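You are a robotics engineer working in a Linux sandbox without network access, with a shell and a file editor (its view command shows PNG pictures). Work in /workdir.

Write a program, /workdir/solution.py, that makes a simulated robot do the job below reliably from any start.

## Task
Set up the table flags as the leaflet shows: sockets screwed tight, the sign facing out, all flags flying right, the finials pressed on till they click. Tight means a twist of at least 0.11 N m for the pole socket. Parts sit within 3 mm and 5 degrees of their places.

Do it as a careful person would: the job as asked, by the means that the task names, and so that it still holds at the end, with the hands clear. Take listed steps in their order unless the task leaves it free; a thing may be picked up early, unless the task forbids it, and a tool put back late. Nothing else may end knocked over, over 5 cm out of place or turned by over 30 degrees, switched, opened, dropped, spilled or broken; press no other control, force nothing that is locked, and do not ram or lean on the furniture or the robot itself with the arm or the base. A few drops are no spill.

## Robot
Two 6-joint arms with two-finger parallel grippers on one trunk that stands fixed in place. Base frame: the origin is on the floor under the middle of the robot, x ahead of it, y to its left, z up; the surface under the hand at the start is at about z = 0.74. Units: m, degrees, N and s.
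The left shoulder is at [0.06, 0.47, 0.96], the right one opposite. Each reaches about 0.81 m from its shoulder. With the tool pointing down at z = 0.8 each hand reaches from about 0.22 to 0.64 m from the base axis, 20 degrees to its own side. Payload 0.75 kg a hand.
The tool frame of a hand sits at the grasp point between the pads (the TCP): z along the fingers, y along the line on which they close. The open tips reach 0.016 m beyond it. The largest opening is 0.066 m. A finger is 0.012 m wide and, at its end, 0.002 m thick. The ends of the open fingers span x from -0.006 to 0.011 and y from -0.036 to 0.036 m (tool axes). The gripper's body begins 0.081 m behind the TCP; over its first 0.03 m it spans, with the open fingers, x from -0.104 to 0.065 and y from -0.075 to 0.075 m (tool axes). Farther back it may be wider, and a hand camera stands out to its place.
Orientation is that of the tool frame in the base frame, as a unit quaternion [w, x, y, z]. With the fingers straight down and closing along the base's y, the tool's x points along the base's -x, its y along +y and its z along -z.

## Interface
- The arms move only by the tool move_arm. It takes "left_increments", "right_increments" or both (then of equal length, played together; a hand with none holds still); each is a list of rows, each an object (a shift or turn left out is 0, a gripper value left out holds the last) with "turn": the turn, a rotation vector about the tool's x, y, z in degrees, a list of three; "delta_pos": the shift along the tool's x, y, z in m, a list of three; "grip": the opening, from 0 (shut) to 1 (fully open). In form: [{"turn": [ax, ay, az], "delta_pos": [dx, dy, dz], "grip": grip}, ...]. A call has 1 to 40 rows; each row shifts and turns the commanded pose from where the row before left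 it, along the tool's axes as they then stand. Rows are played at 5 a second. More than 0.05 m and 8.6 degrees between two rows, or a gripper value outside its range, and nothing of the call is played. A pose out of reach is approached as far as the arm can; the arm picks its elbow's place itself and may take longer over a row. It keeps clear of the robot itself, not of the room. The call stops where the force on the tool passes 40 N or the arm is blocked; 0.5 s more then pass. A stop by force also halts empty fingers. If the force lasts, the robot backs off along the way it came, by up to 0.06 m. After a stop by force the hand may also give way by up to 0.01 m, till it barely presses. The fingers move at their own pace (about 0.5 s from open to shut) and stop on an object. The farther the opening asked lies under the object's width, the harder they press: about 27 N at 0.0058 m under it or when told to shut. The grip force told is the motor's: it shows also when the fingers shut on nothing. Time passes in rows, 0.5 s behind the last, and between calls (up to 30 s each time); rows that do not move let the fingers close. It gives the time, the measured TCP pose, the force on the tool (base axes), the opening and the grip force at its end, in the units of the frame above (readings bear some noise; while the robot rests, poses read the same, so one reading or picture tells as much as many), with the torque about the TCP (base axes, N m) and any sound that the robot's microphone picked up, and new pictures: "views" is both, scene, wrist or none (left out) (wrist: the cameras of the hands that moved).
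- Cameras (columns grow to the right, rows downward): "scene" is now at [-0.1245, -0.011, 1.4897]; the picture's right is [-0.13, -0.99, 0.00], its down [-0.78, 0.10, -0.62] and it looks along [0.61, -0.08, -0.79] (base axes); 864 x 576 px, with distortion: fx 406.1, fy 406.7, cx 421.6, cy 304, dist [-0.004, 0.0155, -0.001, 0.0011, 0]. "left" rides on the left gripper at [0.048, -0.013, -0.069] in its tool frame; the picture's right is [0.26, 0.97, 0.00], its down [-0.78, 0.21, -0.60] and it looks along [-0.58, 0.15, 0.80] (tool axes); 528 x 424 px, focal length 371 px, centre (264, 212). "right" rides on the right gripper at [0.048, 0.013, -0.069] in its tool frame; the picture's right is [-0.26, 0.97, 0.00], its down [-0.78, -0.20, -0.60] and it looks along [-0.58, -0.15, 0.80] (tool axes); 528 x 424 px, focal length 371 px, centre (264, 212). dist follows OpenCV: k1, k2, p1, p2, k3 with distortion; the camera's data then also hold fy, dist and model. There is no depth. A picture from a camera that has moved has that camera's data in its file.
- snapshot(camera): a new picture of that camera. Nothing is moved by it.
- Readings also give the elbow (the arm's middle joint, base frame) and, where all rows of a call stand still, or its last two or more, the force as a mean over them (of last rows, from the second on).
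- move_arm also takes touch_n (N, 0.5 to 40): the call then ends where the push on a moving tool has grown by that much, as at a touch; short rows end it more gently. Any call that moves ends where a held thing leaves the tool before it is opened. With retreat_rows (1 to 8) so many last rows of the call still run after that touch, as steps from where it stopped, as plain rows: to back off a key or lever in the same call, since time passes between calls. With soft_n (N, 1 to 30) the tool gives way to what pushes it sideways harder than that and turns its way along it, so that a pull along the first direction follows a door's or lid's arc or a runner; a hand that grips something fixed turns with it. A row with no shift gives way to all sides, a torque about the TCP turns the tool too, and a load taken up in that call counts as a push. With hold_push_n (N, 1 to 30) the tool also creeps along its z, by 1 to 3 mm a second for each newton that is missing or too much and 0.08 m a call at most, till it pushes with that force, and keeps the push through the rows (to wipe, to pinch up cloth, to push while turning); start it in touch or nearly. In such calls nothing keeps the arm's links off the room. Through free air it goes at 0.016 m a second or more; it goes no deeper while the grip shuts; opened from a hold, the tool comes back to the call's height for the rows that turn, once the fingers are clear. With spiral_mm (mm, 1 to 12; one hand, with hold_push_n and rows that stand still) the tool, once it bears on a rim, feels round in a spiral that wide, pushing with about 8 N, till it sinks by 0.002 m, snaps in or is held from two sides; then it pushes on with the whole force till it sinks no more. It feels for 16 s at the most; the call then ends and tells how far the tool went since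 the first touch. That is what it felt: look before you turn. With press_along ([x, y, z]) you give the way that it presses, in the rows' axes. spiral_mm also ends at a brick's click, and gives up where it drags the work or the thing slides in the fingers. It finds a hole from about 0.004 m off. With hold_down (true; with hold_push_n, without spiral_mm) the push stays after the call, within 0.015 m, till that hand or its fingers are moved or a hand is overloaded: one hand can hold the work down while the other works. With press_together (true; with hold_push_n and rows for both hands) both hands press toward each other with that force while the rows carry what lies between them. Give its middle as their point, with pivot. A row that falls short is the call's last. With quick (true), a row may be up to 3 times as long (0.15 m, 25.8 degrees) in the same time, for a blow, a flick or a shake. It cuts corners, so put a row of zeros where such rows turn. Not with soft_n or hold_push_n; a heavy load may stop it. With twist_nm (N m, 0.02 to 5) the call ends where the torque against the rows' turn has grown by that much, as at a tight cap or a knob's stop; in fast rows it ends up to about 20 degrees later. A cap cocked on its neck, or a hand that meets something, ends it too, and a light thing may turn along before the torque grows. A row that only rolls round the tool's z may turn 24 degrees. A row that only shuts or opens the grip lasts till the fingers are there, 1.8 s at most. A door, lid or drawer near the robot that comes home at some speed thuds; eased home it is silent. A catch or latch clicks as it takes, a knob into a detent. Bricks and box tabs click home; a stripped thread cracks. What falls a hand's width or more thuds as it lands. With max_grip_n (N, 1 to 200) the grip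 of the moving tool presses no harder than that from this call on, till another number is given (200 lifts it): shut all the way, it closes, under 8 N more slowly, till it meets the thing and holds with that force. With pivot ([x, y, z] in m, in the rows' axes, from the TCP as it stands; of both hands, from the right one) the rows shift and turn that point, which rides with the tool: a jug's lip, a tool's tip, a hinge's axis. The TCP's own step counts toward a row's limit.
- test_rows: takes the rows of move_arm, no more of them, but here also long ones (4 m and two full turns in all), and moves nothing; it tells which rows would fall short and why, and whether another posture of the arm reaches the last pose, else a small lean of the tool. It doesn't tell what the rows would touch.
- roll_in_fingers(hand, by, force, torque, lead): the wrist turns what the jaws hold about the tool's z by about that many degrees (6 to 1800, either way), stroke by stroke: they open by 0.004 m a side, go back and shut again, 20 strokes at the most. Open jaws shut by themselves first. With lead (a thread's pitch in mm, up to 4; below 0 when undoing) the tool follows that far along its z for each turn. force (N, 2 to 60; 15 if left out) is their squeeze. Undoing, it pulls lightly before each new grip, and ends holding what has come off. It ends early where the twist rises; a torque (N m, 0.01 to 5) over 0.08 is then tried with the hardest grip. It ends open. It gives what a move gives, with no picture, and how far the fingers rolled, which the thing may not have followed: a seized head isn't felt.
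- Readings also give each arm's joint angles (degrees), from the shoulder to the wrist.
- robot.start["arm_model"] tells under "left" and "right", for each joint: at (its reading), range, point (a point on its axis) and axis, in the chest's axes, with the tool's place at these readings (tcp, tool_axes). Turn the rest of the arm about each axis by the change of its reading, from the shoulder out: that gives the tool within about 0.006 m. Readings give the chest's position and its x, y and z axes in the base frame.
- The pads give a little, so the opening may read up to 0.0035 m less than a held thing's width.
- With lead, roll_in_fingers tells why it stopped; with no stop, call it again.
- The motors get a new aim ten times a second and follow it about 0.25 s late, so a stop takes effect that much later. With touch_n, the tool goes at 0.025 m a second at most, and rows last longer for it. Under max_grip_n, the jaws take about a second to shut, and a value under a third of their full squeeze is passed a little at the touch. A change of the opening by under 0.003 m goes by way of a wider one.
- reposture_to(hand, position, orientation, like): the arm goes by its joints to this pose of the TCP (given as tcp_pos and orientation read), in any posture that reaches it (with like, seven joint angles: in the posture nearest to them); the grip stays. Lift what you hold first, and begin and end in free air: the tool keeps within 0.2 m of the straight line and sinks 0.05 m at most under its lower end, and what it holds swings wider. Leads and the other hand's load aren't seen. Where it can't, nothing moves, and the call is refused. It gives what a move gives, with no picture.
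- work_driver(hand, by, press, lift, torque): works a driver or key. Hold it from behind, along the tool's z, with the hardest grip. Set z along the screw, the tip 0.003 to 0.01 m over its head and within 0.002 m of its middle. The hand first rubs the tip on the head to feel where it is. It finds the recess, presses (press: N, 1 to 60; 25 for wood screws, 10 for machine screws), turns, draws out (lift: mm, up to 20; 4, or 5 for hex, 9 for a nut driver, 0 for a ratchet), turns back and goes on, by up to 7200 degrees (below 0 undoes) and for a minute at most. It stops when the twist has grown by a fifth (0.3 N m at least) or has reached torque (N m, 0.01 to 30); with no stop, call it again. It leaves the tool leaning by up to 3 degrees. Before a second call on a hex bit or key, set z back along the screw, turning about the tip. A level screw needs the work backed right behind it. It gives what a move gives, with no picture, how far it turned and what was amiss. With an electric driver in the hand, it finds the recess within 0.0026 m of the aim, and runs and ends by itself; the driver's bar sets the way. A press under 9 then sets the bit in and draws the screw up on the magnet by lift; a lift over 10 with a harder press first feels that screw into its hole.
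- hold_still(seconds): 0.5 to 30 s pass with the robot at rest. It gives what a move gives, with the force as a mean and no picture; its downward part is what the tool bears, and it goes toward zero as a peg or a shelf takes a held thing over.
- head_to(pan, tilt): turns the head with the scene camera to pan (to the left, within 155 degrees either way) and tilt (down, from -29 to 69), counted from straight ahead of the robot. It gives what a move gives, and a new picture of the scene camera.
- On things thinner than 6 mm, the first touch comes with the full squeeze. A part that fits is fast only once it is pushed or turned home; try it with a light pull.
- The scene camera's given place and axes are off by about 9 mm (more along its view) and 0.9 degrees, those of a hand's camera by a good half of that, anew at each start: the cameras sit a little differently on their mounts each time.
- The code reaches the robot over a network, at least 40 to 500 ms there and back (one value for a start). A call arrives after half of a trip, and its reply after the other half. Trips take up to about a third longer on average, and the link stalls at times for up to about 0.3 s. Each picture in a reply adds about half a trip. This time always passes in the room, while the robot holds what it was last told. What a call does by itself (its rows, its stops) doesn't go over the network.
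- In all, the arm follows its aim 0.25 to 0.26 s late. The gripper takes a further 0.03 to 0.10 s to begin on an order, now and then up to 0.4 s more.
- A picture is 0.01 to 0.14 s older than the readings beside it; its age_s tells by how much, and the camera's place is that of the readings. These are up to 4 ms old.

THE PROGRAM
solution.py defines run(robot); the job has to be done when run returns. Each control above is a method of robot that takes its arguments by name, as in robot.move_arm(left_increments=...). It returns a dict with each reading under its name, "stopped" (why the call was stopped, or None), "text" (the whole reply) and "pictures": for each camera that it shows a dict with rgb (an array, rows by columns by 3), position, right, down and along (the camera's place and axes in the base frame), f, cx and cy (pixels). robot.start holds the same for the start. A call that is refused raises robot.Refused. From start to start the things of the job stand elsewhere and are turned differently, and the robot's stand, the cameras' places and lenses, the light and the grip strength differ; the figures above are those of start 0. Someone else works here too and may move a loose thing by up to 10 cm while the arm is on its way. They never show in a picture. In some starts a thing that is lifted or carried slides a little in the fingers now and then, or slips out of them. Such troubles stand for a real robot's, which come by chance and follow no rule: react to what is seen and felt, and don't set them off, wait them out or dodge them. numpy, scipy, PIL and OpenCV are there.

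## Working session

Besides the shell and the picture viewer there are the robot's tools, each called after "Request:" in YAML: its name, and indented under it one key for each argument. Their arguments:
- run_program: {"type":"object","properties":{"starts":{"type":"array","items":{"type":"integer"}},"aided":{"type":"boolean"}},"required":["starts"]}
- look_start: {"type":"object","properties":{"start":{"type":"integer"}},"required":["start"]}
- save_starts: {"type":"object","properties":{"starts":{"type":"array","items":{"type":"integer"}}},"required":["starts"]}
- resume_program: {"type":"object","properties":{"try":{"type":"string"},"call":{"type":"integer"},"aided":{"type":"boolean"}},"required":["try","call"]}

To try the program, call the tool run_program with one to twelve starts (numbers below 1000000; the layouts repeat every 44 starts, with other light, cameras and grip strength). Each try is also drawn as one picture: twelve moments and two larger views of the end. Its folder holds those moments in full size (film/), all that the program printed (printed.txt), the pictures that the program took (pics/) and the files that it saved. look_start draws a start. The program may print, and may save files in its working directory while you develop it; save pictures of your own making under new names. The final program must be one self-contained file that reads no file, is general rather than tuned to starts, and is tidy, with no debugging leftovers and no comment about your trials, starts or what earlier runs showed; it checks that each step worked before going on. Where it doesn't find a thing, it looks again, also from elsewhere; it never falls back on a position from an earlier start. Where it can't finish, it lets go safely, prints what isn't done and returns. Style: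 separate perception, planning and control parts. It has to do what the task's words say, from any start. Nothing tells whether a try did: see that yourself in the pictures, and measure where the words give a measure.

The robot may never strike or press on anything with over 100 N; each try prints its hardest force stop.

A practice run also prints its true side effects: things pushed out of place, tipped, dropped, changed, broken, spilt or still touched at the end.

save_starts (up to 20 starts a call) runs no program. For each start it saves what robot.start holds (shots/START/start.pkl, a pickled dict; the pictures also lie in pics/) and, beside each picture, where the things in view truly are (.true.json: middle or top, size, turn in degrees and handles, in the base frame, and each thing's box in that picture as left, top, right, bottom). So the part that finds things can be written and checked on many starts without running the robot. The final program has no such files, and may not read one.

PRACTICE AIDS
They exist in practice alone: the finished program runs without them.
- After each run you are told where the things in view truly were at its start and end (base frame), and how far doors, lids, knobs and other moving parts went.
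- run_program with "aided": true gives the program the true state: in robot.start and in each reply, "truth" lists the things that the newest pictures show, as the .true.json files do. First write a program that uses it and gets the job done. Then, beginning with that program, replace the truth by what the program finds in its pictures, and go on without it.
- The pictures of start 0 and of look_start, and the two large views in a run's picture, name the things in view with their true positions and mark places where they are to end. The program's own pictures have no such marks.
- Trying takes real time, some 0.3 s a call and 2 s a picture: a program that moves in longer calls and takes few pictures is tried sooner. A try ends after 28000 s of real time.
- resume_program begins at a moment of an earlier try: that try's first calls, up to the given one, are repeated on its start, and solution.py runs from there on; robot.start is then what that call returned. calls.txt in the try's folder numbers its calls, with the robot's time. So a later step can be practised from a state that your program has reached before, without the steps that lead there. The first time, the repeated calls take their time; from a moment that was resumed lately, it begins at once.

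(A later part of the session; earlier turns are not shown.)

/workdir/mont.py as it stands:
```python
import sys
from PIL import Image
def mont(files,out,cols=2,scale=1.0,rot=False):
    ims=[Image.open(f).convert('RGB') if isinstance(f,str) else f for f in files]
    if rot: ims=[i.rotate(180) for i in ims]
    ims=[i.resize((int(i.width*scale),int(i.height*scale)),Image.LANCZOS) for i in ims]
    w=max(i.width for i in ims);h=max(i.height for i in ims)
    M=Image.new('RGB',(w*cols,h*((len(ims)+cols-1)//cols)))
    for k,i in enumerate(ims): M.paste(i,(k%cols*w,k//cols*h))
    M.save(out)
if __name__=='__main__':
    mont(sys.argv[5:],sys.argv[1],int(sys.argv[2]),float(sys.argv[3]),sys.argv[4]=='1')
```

```bash
cd /workdir; sed -n 1,75p runs/026_start16/dev.txt | cut -c1-170 | grep -v "^   \[call"
```

```text
STEP finding the board 0 0.0
stock po0 po0 po0 fl2 fl1 fl1 si2 soL2 so3 so3 fi2 fi3 fi4 plinth []
left mount 0.76 [-6.1 -1.2  2.9]
l look 2 c15 sup 0.79/334 inn [ 2.7 13.3 -2.5] 5.5
l look 3 c17 sup 0.83/447 inn [ 2.  -0.   2.7] 0.2
right mount 0.82 [ 8.7 -1.8 -8.9]
r look 4 c24 sup 0.89/261 inn [-16.1   6.5   1.7] 3.3
r look 5 c26 sup 0.74/383 inn [ 2.6  2.9 -1.8] 0.2
STEP putting the right socket on 27 44.4
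stock po0 po0 po0 fl2 fl1 fl1 si2 soL2 so3 so0 fi2 fi3 fi1 plinth []
l look 7 c30 sup 0.89/270 inn [0.2 0.8 1.7] 0.3
    identify socket 0.92/110 c [ -3.  202.9 771.2] tilt 0.2 T [ -2 202 770] -113 0
plan socket 0.4 right False
r look 8 c33 sup 0.99/47 inn [-5.2 -0.8 -1.6] 0.6
    find socket 0.85/108 moved [-4.3 -1.   6.9] c [ -7.1 201.8 776.9] tilt 0.8 T [ -2 202 770] -113 0
r look 9 c35 sup 0.86/37 inn [-0.1  0.1  0.2] 0.0
    find socket 0.87/143 moved [-0.4 -0.6  0.7] c [ -7.6 201.2 777.6] tilt 0.8 T [ -2 202 770] -113 0
    opening 18.3 33.0
r look 10 c40 sup 0.99/33 inn [-0.5 -0.1 -0.2] 0.1 held 0.77/164 pad [ 0.  -0.3 29.2] c [ -7.6 199.5 806.9] tilt 1.2 T [ -3 200 799] -113 1
r look 11 c43 sup 0.66/77 inn [-1.3  0.6 -0. ] 0.3 held 0.74/166 pad [ 0.4  0.3 28.9] c [  72.8 -125.7  812.6] tilt 1.1 T [  77 -125  806] -123 0
r look 12 c44 sup 0.66/77 inn [-0.   0.1 -0.1] 0.1 held 0.74/166 pad [ 0.5  0.4 28.9] c [  72.7 -125.6  812.7] tilt 1.1 T [  77 -125  806] -123 0
    aim step [ 0.1 -0.1 -0.1] [-0.  0. -0.] miss [-1.1 -0.2 10.7] [ 1.1 -0.3 -9.9] sd [0.6 0.3 0.6]
r look 13 c50 sup 0.70/77 inn [0.7 0.5 0.1] 0.3 held 0.75/166 pad [ 0.6  0.5 28.8] c [  72.9 -124.7  809.9] tilt 0.4 T [  77 -124  803] -123 1
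    aim step [0.9 0.2 0.3] [-0. -0.  0.] miss [-1.1  0.5  7.9] [  0.3   0.1 -10. ] sd [0.6 0.3 0.7]
r look 14 c57 sup 0.72/70 inn [-0.2  0.4  0.1] 0.1 held 0.75/169 pad [ 0.6  0.5 28.4] c [  74.9 -123.   808.3] tilt 5.3 T [  79 -122  801] -119 7
    aim step [ 2.   1.7 -0.9] [ 4.4 -3.6  0.1] miss [0.3 0.9 6.2] [ -4.5   2.6 -10.3] sd [0.6 0.3 0.7]
r look 15 c64 sup 0.75/66 inn [-0.2  0.4  0.2] 0.1 held 0.72/168 pad [ 0.4  0.2 28.4] c [  75.2 -123.5  807.8] tilt 3.9 T [  80 -122  802] -117 5
    aim step [ 1.6  1.2 -0.2] [ 2.9 -2.8  0. ] miss [0.7 0.7 5.7] [ -3.    2.2 -10.3] sd [0.6 0.3 0.7]
r look 16 c71 sup 0.75/64 inn [-0.1  0.3  0.1] 0.1 held 0.74/170 pad [ 0.2 -0.1 28.5] c [  75.2 -124.1  807.6] tilt 1.3 T [  80 -123  802] -117 2
    aim step [0.5 0.2 0. ] [ 0.8 -0.6 -0. ] miss [1.2 0.6 5.5] [ -0.9   0.2 -10.5] sd [0.5 0.3 0.6]
r look 17 c78 sup 0.77/61 inn [-0.   0.3  0.2] 0.0 held 0.76/170 pad [ 0.1 -0.2 28.5] c [  75.5 -124.4  807.4] tilt 0.6 T [  80 -123  802] -117 1
    aim step [ 0.3 -0.2  0.1] [ 0.3 -0.2 -0. ] miss [1.7 0.4 5.3] [ -0.3  -0.4 -10.7] sd [0.5 0.3 0.6]
      sink 0.0 [2.2 0.9 5. ] [-7.7 -2.4 13. ]
      sink 1.0 [2.3 1.3 4.9] [-0.1 -0.7 11.6]
      sink 2.0 [2.3 1.2 4.8] [-0.7 -0.3 12.5]
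    depth -4.8
r look 18 c84 sup 0.74/66 inn [ 0.3  0.5 -0.1] 0.2 held 0.73/173 pad [ 0.3  0.1 28.3] c [  73.2 -124.6  808.1] tilt 2.3 T [  78 -123  802] -117 4
    aim step [ 1.2  0.7 -0.3] [ 0.8 -0.6 -0. ] miss [-1.  -0.2  6.1] [ -1.7   0.8 -10.6] sd [0.6 0.3 0.7]
r look 19 c91 sup 0.78/64 inn [-0.   0.2 -0. ] 0.2 held 0.74/170 pad [-0.  -0.5 28.3] c [  74.8 -123.1  807.2] tilt 2.5 T [  80 -122  802] -116 3
    aim step [0.4 0.2 0.1] [ 1.6 -1.5 -0. ] miss [0.6 1.3 5.1] [ -1.9   0.9 -10.5] sd [0.5 0.3 0.6]
r look 20 c98 sup 0.77/63 inn [-0.1  0.1  0.1] 0.1 held 0.73/170 pad [ 0.  -0.4 28.3] c [  74.7 -124.1  807.1] tilt 0.3 T [  80 -123  802] -116 1
    aim step [ 0.1  0.1 -0.1] [ 0.1 -0.   0. ] miss [0.8 0.8 5.1] [ -0.2  -0.1 -10.5] sd [0.5 0.3 0.5]
r look 21 c105 sup 0.77/63 inn [0.1 0.  0. ] 0.1 held 0.71/170 pad [-0.  -0.4 28.3] c [  74.9 -124.1  807.3] tilt 0.4 T [  80 -123  802] -116 1
    aim step [0.1 0.1 0. ] [ 0.1 -0.1 -0. ] miss [1.  0.8 5.3] [ -0.2  -0.2 -10.8] sd [0.5 0.3 0.5]
r look 22 c112 sup 0.77/62 inn [ 0.2  0.  -0.1] 0.0 held 0.71/169 pad [-0.1 -0.5 28.3] c [  74.5 -124.7  807.3] tilt 0.5 T [  80 -124  802] -116 1
    aim step [0.2 0.2 0. ] [ 0.1 -0.1 -0. ] miss [0.5 0.2 5.3] [ -0.3   0.1 -10.5] sd [0.5 0.3 0.5]
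      sink 0.0 [1.3 1.1 4.7] [-7.4 -1.1 10.9]
      sink 1.0 [2.  1.6 4.4] [ 0.   0.2 14.2]
      sink 2.0 [1.8 1.7 4.4] [-4.7 -1.  13.7]
    depth -4.4
r look 23 c118 sup 0.76/61 inn [-0.6 -1.3 -0.2] 0.6 held 0.72/176 pad [ 0.  -0.3 28. ] c [  74.9 -124.9  807.8] tilt 3.0 T [  80 -124  802] -116 4
    aim step [-0.5  1.5 -0.8] [ 1.8 -1.4 -0. ] miss [ 0.3 -0.5  5.8] [ -2.1   1.8 -10. ] sd [0.6 0.3 0.6]
r look 24 c121 sup 0.77/63 inn [-0.  -0.2 -0. ] 0.1 held 0.73/177 pad [ 0.1 -0.3 28. ] c [  74.5 -125.2  806.9] tilt 0.8 T [  80 -124  802] -116 2
    aim step [-0.   0.2 -0.1] [-0.1 -0.   0. ] miss [ 0.2 -0.3  4.9] [-0.5  0.7 -9.9] sd [0.5 0.3 0.5]
      sink 0.0 [1.6 0.9 4.2] [-2.5 -0.3 13.2]
      sink 1.0 [2.  1.1 4. ] [ 0.7  0.7 12.7]
      sink 2.0 [2.1 0.9 4. ] [-3.8 -0.7 12.3]
    depth -4.0
r look 25 c127 sup 0.76/62 inn [ 0.1  0.2 -0.2] 0.2 held 0.72/183 pad [ 0.2 -0.1 27.7] c [  73.5 -125.6  807.1] tilt 3.8 T [  79 -124  802] -115 6
    aim step [ 1.1  1.3 -0.5] [ 2.2 -1.8  0. ] miss [-1.2 -1.4  5.1] [-2.8  2.2 -9.8] sd [0.6 0.3 0.6]
r look 26 c132 sup 0.79/61 inn [-0.   0.1 -0. ] 0.1 held 0.71/186 pad [-0.2 -0.6 27.7] c [  75.  -124.9  806.5] tilt 2.6 T [  80 -123  802] -115 4
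    aim step [0.3 0.3 0.1] [ 1.3 -1.1  0. ] miss [ 0.6 -0.4  4.5] [ -1.8   1.5 -10.1] sd [0.6 0.3 0.5]
r look 27 c134 sup 0.81/59 inn [ 0.1 -0.   0. ] 0.1 held 0.72/186 pad [-0.3 -0.8 27.8] c [  75.  -125.   806.5] tilt 2.1 T [  80 -124  802] -116 3
    aim step [0.1 0.3 0.1] [ 0.4 -0.3 -0. ] miss [ 0.6 -0.4  4.5] [ -1.4   1.2 -10.3] sd [0.5 0.3 0.5]
      sink 0.0 [1.  0.4 3.8] [-3.2 -0.9 12. ]
      sink 1.0 [1.4 0.7 3.6] [-4.1  0.1 11.6]
      sink 2.0 [1.5 0.7 3.6] [0.5 0.8 9.9]
    depth -3.6
r look 28 c140 sup 0.79/60 inn [-0.4 -0.1 -0.1] 0.2 held 0.75/182 pad [-0.4 -1.  27.6] c [  74.3 -125.4  807. ] tilt 4.3 T [  80 -124  802] -115 5
    aim step [ 0.6  0.9 -0.4] [ 2.6 -2.2 -0. ] miss [-0.4 -1.2  5. ] [ -3.2   2.6 -10. ] sd [0.7 0.3 0.6]
r look 29 c144 sup 0.88/55 inn [-0.4 -0.4 -0.1] 0.2 held 0.74/181 pad [-0.5 -1.2 27.7] c [  74.7 -125.6  806.2] tilt 1.0 T [  80 -124  802] -115 1
    aim step [-0.2  0.3 -0.3] [ 0.2 -0.1  0. ] miss [ 0.5 -0.7  4.2] [-0.6  0.6 -9.9] sd [0.7 0.3 0.6]
      sink 0.0 [2.1 0.6 3.5] [-5.8 -2.8 13. ]
      sink 1.0 [2.7 1.1 3.4] [-4.3  0.5 11.3]
      sink 2.0 [2.9 1.3 3.3] [2.8 0.8 8.5]
```

```bash
cd /workdir && d=runs/026_start16/dbg; python3 mont.py v/a.png 3 0.5 0 $d/004* $d/005* $d/008* $d/009* $d/011* $d/017*
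```

```text
(no output)
```

View /workdir/v/a.png

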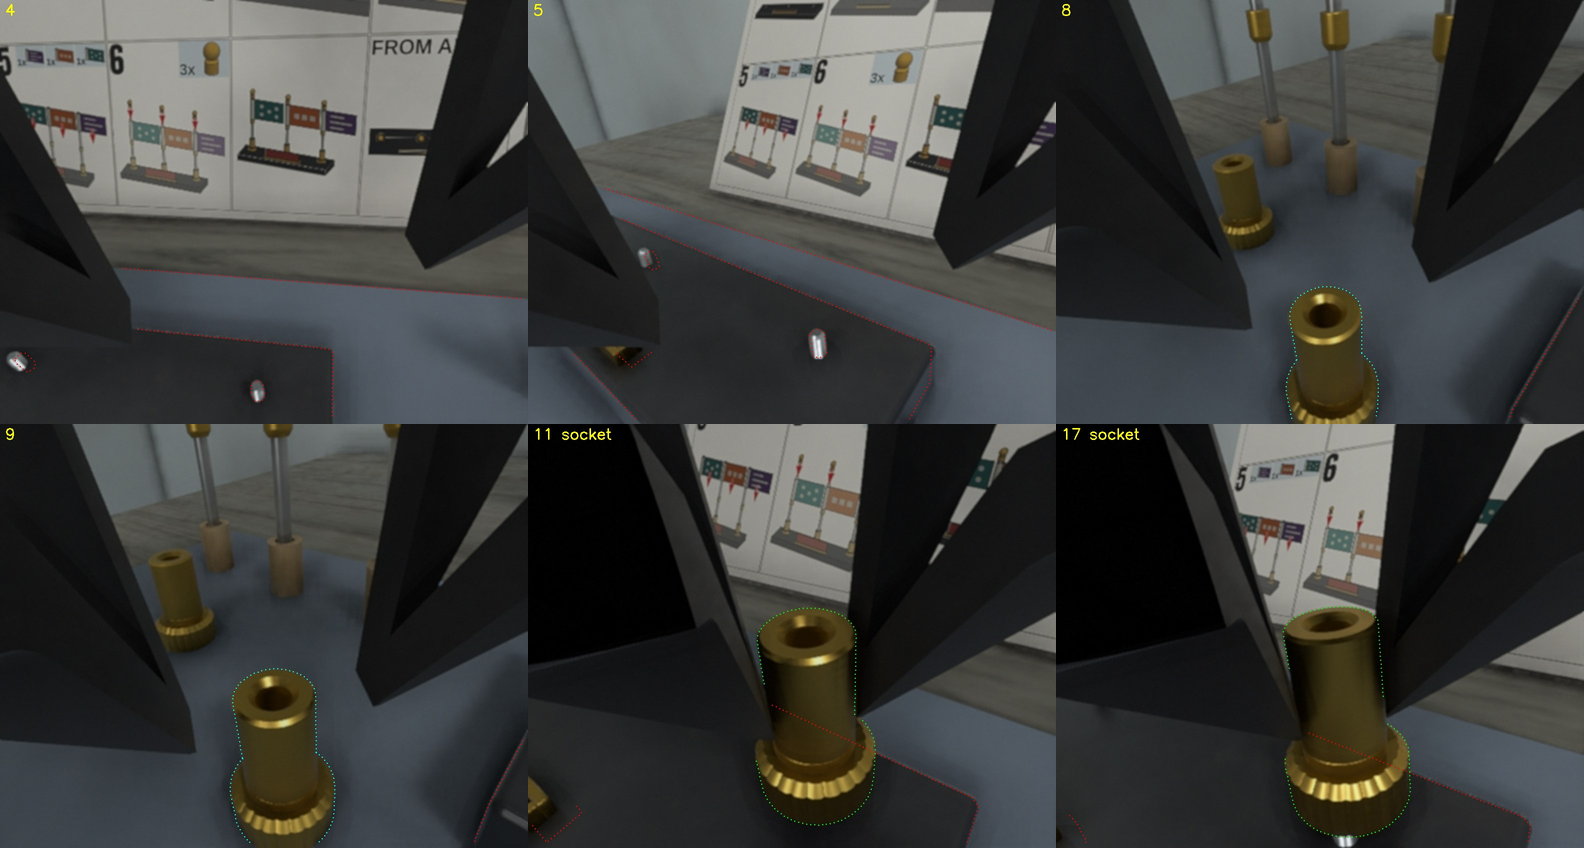

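```bash
cd /workdir && for s in 6 8 11; do echo == $s; grep -E "^(arc|stroke|plan|STEP|SETBACK|left mount|right mount|  seated)" runs/026_start$s/dev.txt | sed 's/array//g; s/the twist[^[]*/TW /; s/total//' | cut -c1-125 | awk '/^stroke/{n++; if(n<=2||$0~/ (9[0-9][0-9]|1[0-9][0-9][0-9])\.[0-9] /)print; next}{print}' | grep -v "STEP putting\|SETBACK the so\|plan s.* 0.0"; done
```

```text
== 6
STEP finding the board 0 0.0
left mount 0.72 [-11.4  -0.2  10.8]
right mount 0.72 [-2.  -4.3  7.5]
plan socket 2.0 left [-125.    93.8  749. ]
  seated socket [ 0.1 -0.6  0.9] [-0.4 -0.8 -0.2]
STEP screwing the right socket tight 72 106.0
arc right [-100.  100.] 0.0
stroke [100.  -99.7]  199.7 None [1.2 0.6 0.5] 0.15 ('[  73 -126  795] 153 0', (([60., -1.]), -90.0))
stroke [100.  -99.7]  399.5 None [0.9 0.4 0.7] 0.18 ('[  74 -125  794] -52 0', (([60.,  0.]), -90.0))
stroke [ 100.2 -100.1]  999.7 None [-1.9  0.1 -1.2] 0.15 ('[  76 -124  792] 72 0', (([61.,  0.]), -90.0))
stroke [10.1 -9.8]  1019.6 None [-3.5 -1.1 -1.7] 0.12 ('[  76 -124  792] 52 0', (([61.,  0.]), -90.0))
stroke [ 16.  -15.7]  1051.3 None [-3.6 -1.1 -2.4] 0.13 ('[  76 -125  792] 21 0', (([61.,  0.]), -90.0))
stroke [ 16.  -15.7]  1083.0 None [-4.2 -1.2 -3.3] 0.31 ('[  74 -125  792] 1 0', (([60.,  0.]), -90.0))
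stroke [15.9  0.4]  1098.5 stopped in row 10 (right hand): the torque grew by the amount asked; the commanded pose is now the
stroke [15.9  2.6]  1111.9 stopped in row 8 (right hand): the torque grew by the amount asked; the commanded pose is now the 
stroke [16.2  3.4]  1124.7 stopped in row 8 (right hand): the torque grew by the amount asked; the commanded pose is now the 
plan sign 1.6 right False
  seated sign [1.6 2.2 3. ] [ 2.5 -2.6  0.3]
SETBACK the sign is not all the way down
plan sign 0.6 right False
  seated sign [-2.7 -2.5  4.4] [-1.6  4.1 -0.5]
SETBACK the sign is not all the way down
plan sign 0.7 right False
SETBACK the sign does not go onto the slot
  seated sign [-0.2 -2.9  1.7] [ 0.1 -0.8 -0.1]
== 8
STEP finding the board 0 0.0
left mount 0.77 [9.1 2.5 4.4]
right mount 0.81 [4.1 8.2 0.4]
plan socket 2.2 left [-125.    53.3  749. ]
plan socket 0.2 right False
  seated socket [-1.7  1.4  1.4] [-0.5 -0.8 -0.1]
STEP screwing the right socket tight 387 484.9
arc right [-65.  65.] 20.0
SETBACK the fingers missed the socket
STEP screwing the right socket tight 403 510.9
arc right [-65.  65.] 20.0
stroke [ 65.1 -64.7]  129.8 None [-0.  -1.8 -1.3] 0.16 ('[  77 -124  795] -142 0', (([62.,  1.]), -90.0))
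stroke [ 65.1 -64.7]  259.6 None [-1.8 -0.7 -3.1] 0.11 ('[  78 -124  794] 97 0', (([63.,  1.]), -89.0))
stroke [ 65.7 -64.5]  907.7 None [-4.  -0.2 -8.4] 0.12 ('[  79 -124  793] -173 0', (([64.,  1.]), -89.0))
stroke [ 56.1 -55.6]  1019.5 None [-1.6 -1.3 -3.4] 0.16 ('[  79 -124  792] 76 0', (([63.,  1.]), -89.0))
stroke [ 16.1 -16. ]  1051.5 None [ 1.  -0.4  1.1] 0.1 ('[  78 -124  792] 47 0', (([63.,  1.]), -90.0))
stroke [ 16.2 -15.9]  1083.7 None [ 0.2 -0.7 -0.6] 0.13 ('[  78 -124  792] 15 0', (([63.,  1.]), -90.0))
stroke [ 16.3 -15.6]  1115.5 None [ 0.3 -0.8  0.2] 0.3 ('[  77 -124  792] -2 0', (([62.,  1.]), -90.0))
stroke [16.   2.7]  1128.8 stopped in row 10 (right hand): the torque grew by the amount asked; the commanded pose is now the
stroke [ 16.2 -16. ]  1161.1 None [ 0.5 -0.5  0.3] 0.14 ('[  77 -124  792] -11 0', (([62.,  1.]), -90.0))
stroke [15.9  3.1]  1173.8 stopped in row 8 (right hand): the torque grew by the amount asked; the commanded pose is now the 
stroke [15.9  3.4]  1186.2 stopped in row 7 (right hand): the torque grew by the amount asked; the commanded pose is now the 
stroke [ 16.  -15.6]  1217.9 None [ 1.6 -0.5  1.6] 0.2 ('[  77 -124  792] -11 0', (([62.,  1.]), -90.0))
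stroke [15.8  3.2]  1230.6 stopped in row 8 (right hand): the torque grew by the amount asked; the commanded pose is now the 
stroke [16.   3.2]  1243.4 stopped in row 8 (right hand): the torque grew by the amount asked; the commanded pose is now the 
stroke [16.   3.4]  1256.0 stopped in row 8 (right hand): the torque grew by the amount asked; the commanded pose is now the 
plan sign 2.2 right False
  seated sign [1.1 1.  0.8] [-0.2 -0.7  0. ]
== 11
STEP finding the board 0 0.0
left mount 0.73 [-8.8  2.8  4.8]
right mount 0.71 [-6.  -3.1  3.9]
plan socket 2.3 right False
  seated socket [ 0.2 -1.4  0.7] [ 1.  -0.5 -0.1]
STEP screwing the right socket tight 62 95.2
arc right [-100.  100.] 0.0
stroke [  99.8 -100. ]  199.8 None [-0.1 -0.1 -0.4] 0.14 ('[  73 -125  795] 148 0', (([60.,  0.]), -90.0))
stroke [100.1 -99.9]  399.8 None [ 0.2  0.6 -0.4] 0.11 ('[  73 -125  794] -53 0', (([60.,  0.]), -90.0))
stroke [ 99.9 -99.7]  1000.0 None [ 0.7 -0.8 -1.3] 0.18 ('[  73 -125  792] 67 0', (([60.,  0.]), -90.0))
stroke [10.1 -9.8]  1020.0 None [0.2 0.1 1.3] 0.13 ('[  73 -125  792] 47 0', (([59.,  0.]), -90.0))
stroke [ 15.8 -15.7]  1051.4 None [ 0.2 -0.1 -1.3] 0.1 ('[  73 -125  792] 19 0', (([60.,  0.]), -90.0))
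stroke [ 16.3 -15.4]  1083.0 None [ 0.3  0.1 -0.1] 0.27 ('[  73 -125  792] -5 0', (([60.,  0.]), -90.0))
stroke [ 16.1 -15.5]  1114.7 None [ 1.  0. -0.] 0.18 ('[  72 -125  792] -13 0', (([59.,  0.]), -90.0))
stroke [16.  7.]  1123.7 stopped in row 5 (right hand): the torque grew by the amount asked; the commanded pose is now the me
stroke [ 16.1 -15.7]  1155.5 None [1.  0.1 1. ] 0.18 ('[  72 -125  792] -13 0', (([59.,  0.]), -90.0))
stroke [15.6  5. ]  1166.2 stopped in row 7 (right hand): the torque grew by the amount asked; the commanded pose is now the 
stroke [16.1  4.1]  1178.2 stopped in row 7 (right hand): the torque grew by the amount asked; the commanded pose is now the 
stroke [15.9  4.8]  1189.3 stopped in row 7 (right hand): the torque grew by the amount asked; the commanded pose is now the 
plan sign 0.8 right False
SETBACK the sign does not go onto the slot
SETBACK the sign does not go onto the slot
SETBACK the sign does not go onto the slot
SETBACK the sign does not go onto the slot
SETBACK the sign does not go onto the slot
```

```bash
cd /workdir && awk '/STEP putting the sign/{f=1} f' runs/026_start11/dev.txt | grep -v "^   \[call" | sed -n '3,34p' | sed 's/  */ /g; s/pad \[[^]]*\]//' | cut -c1-150
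```

```text
plan sign 0.8 right False
r look 20 c176 sup 0.97/48 inn [2.8 2.7 3.4] 0.8
 find sign 0.91/189 moved [-1.4 -2.1 0.3] c [-84.2 -82. 766.3] tilt 0.3 T [-85 -80 766] -90 0
r look 21 c178 sup 0.99/16 inn [0.2 0.2 0.5] 0.1
 find sign 0.90/219 moved [ 0.1 -0.3 -0.3] c [-84.2 -82.3 766. ] tilt 0.3 T [-85 -80 766] -90 0
 opening 3.0 25.8
r look 22 c182 sup 1.00/30 inn [-0. 0. -0.3] 0.1 held 0.98/118  c [-85.8 -82.9 798.9] tilt 0.4 T [-87 -81 799] -90 1
r look 23 c184 sup 0.88/192 inn [-0.2 1.3 0.3] 0.3 held 1.00/117  c [ 27.5 -0.9 805.5] tilt 1.1 T [ 28 2 803] -90 1
r look 24 c187 sup 0.86/195 inn [ 0. -1.2 -0. ] 0.2 held 1.00/118  c [ 28.6 -0.8 805.5] tilt 0.6 T [ 30 2 804] -90 1
 aim step [-1.2 -0.1 -0. ] [-0.2 0.1 -0.1] miss [-1.2 -1.1 10.5] [-0.8 -0.4 0.4] sd [0.3 1.7 1.5]
l look 25 c188 sup 0.75/498 inn [ 3. 4.8 -1.5] 0.9
 find sign 0.75/170 moved [ 1.8 -0.5 -1.5] c [ 30.5 -1.7 804. ] tilt 0.4 T [ 30 2 804] -90 1
 aim step [-0.2 0.2 1.6] [-1.1 -0.4 -0.3] miss [-1. -1.5 9. ] [ 0.4 -0. 0.7] sd [0.2 0.6 0.2]
r look 26 c194 sup 0.86/189 inn [ 0.3 -0. 0. ] 0.1 held 1.00/117  c [ 29.4 0.4 797.7] tilt 0.9 T [ 31 3 796] -90 1
 aim step [-0. -0.1 -0.3] [0.1 0.1 0.1] miss [-0.3 -0. 1.4] [-0.2 -0.2 0. ] sd [0.2 0.9 0.7]
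l look 27 c195 sup 0.69/491 inn [-0.7 -0.4 0.3] 0.2
 find sign 0.77/164 moved [2.1 0.4 0.1] c [ 31.7 0.4 796.5] tilt 0.1 T [ 31 3 796] -90 1
 aim step [-0. -0.3 -0.1] [-0.1 -0. -0.1] miss [-0.3 0.3 1.5] [-0.1 -0.2 0.1] sd [0.2 0.6 0.2]
 sink 0.0 [1.3 0.8 0.7] [-8.4 -6.6 6.3]
 sink 1.5 [1.3 0.8 0.7] [-8.1 -7.1 9.7]
 sink 3.0 [1.4 0.9 0.6] [ 1.9 1.7 12.6]
 depth -0.6
r look 28 c200 sup 0.84/193 inn [-0.1 -0.2 0.1] 0.2 held 1.00/117  c [ 31.3 1.1 796.8] tilt 1.1 T [ 32 4 795] -90 1
 aim step [-0.2 -0. -0.2] [0. 0.2 0.1] miss [1.6 0.9 0.9] [-0.1 -0.7 0.1] sd [0.2 1. 0.8]
l look 29 c201 sup 0.56/441 inn [-0.1 0. 0.4] 0.1
 find sign 0.77/162 moved [-1.7 0.4 -0.9] c [ 29.8 1.3 795. ] tilt 0.8 T [ 32 4 795] -90 1
 aim step [-0.1 -0.2 0.9] [-0.1 -0.1 -0.2] miss [ 1.7 1.1 -0. ] [ 0. -0.6 0.3] sd [0.2 0.7 0.2]
r look 30 c203 sup 0.83/201 inn [-0.5 -0.6 -1.4] 0.3 held 0.99/116  c [ 32.3 1.9 801.7] tilt 1.4 T [ 34 4 800] -90 1
 aim step [-0.5 -0.3 -2.1] [ 0.2 -0.1 0.3] miss [2.6 1.7 5.5] [-0.3 -0.4 0. ] sd [0.3 1.5 1.3]
l look 31 c204 sup 0.73/498 inn [-0. 0.1 0.2] 0.0
 find sign 0.92/158 moved [2.3 3.9 0.1] c [ 34.9 5.5 800.6] tilt 0.2 T [ 34 4 800] -90 1
 aim step [-0.1 -5.5 -0. ] [-0.5 -0.1 -0.4] miss [2.6 7.2 5.7] [ 0.3 -0.2 0.4] sd [0.2 0.5 0.2]
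```

```bash
cd /workdir && d=runs/026_start11/dbg; python3 mont.py v/a.png 2 0.75 0 $d/026* $d/027*
```

```text
(no output)
```

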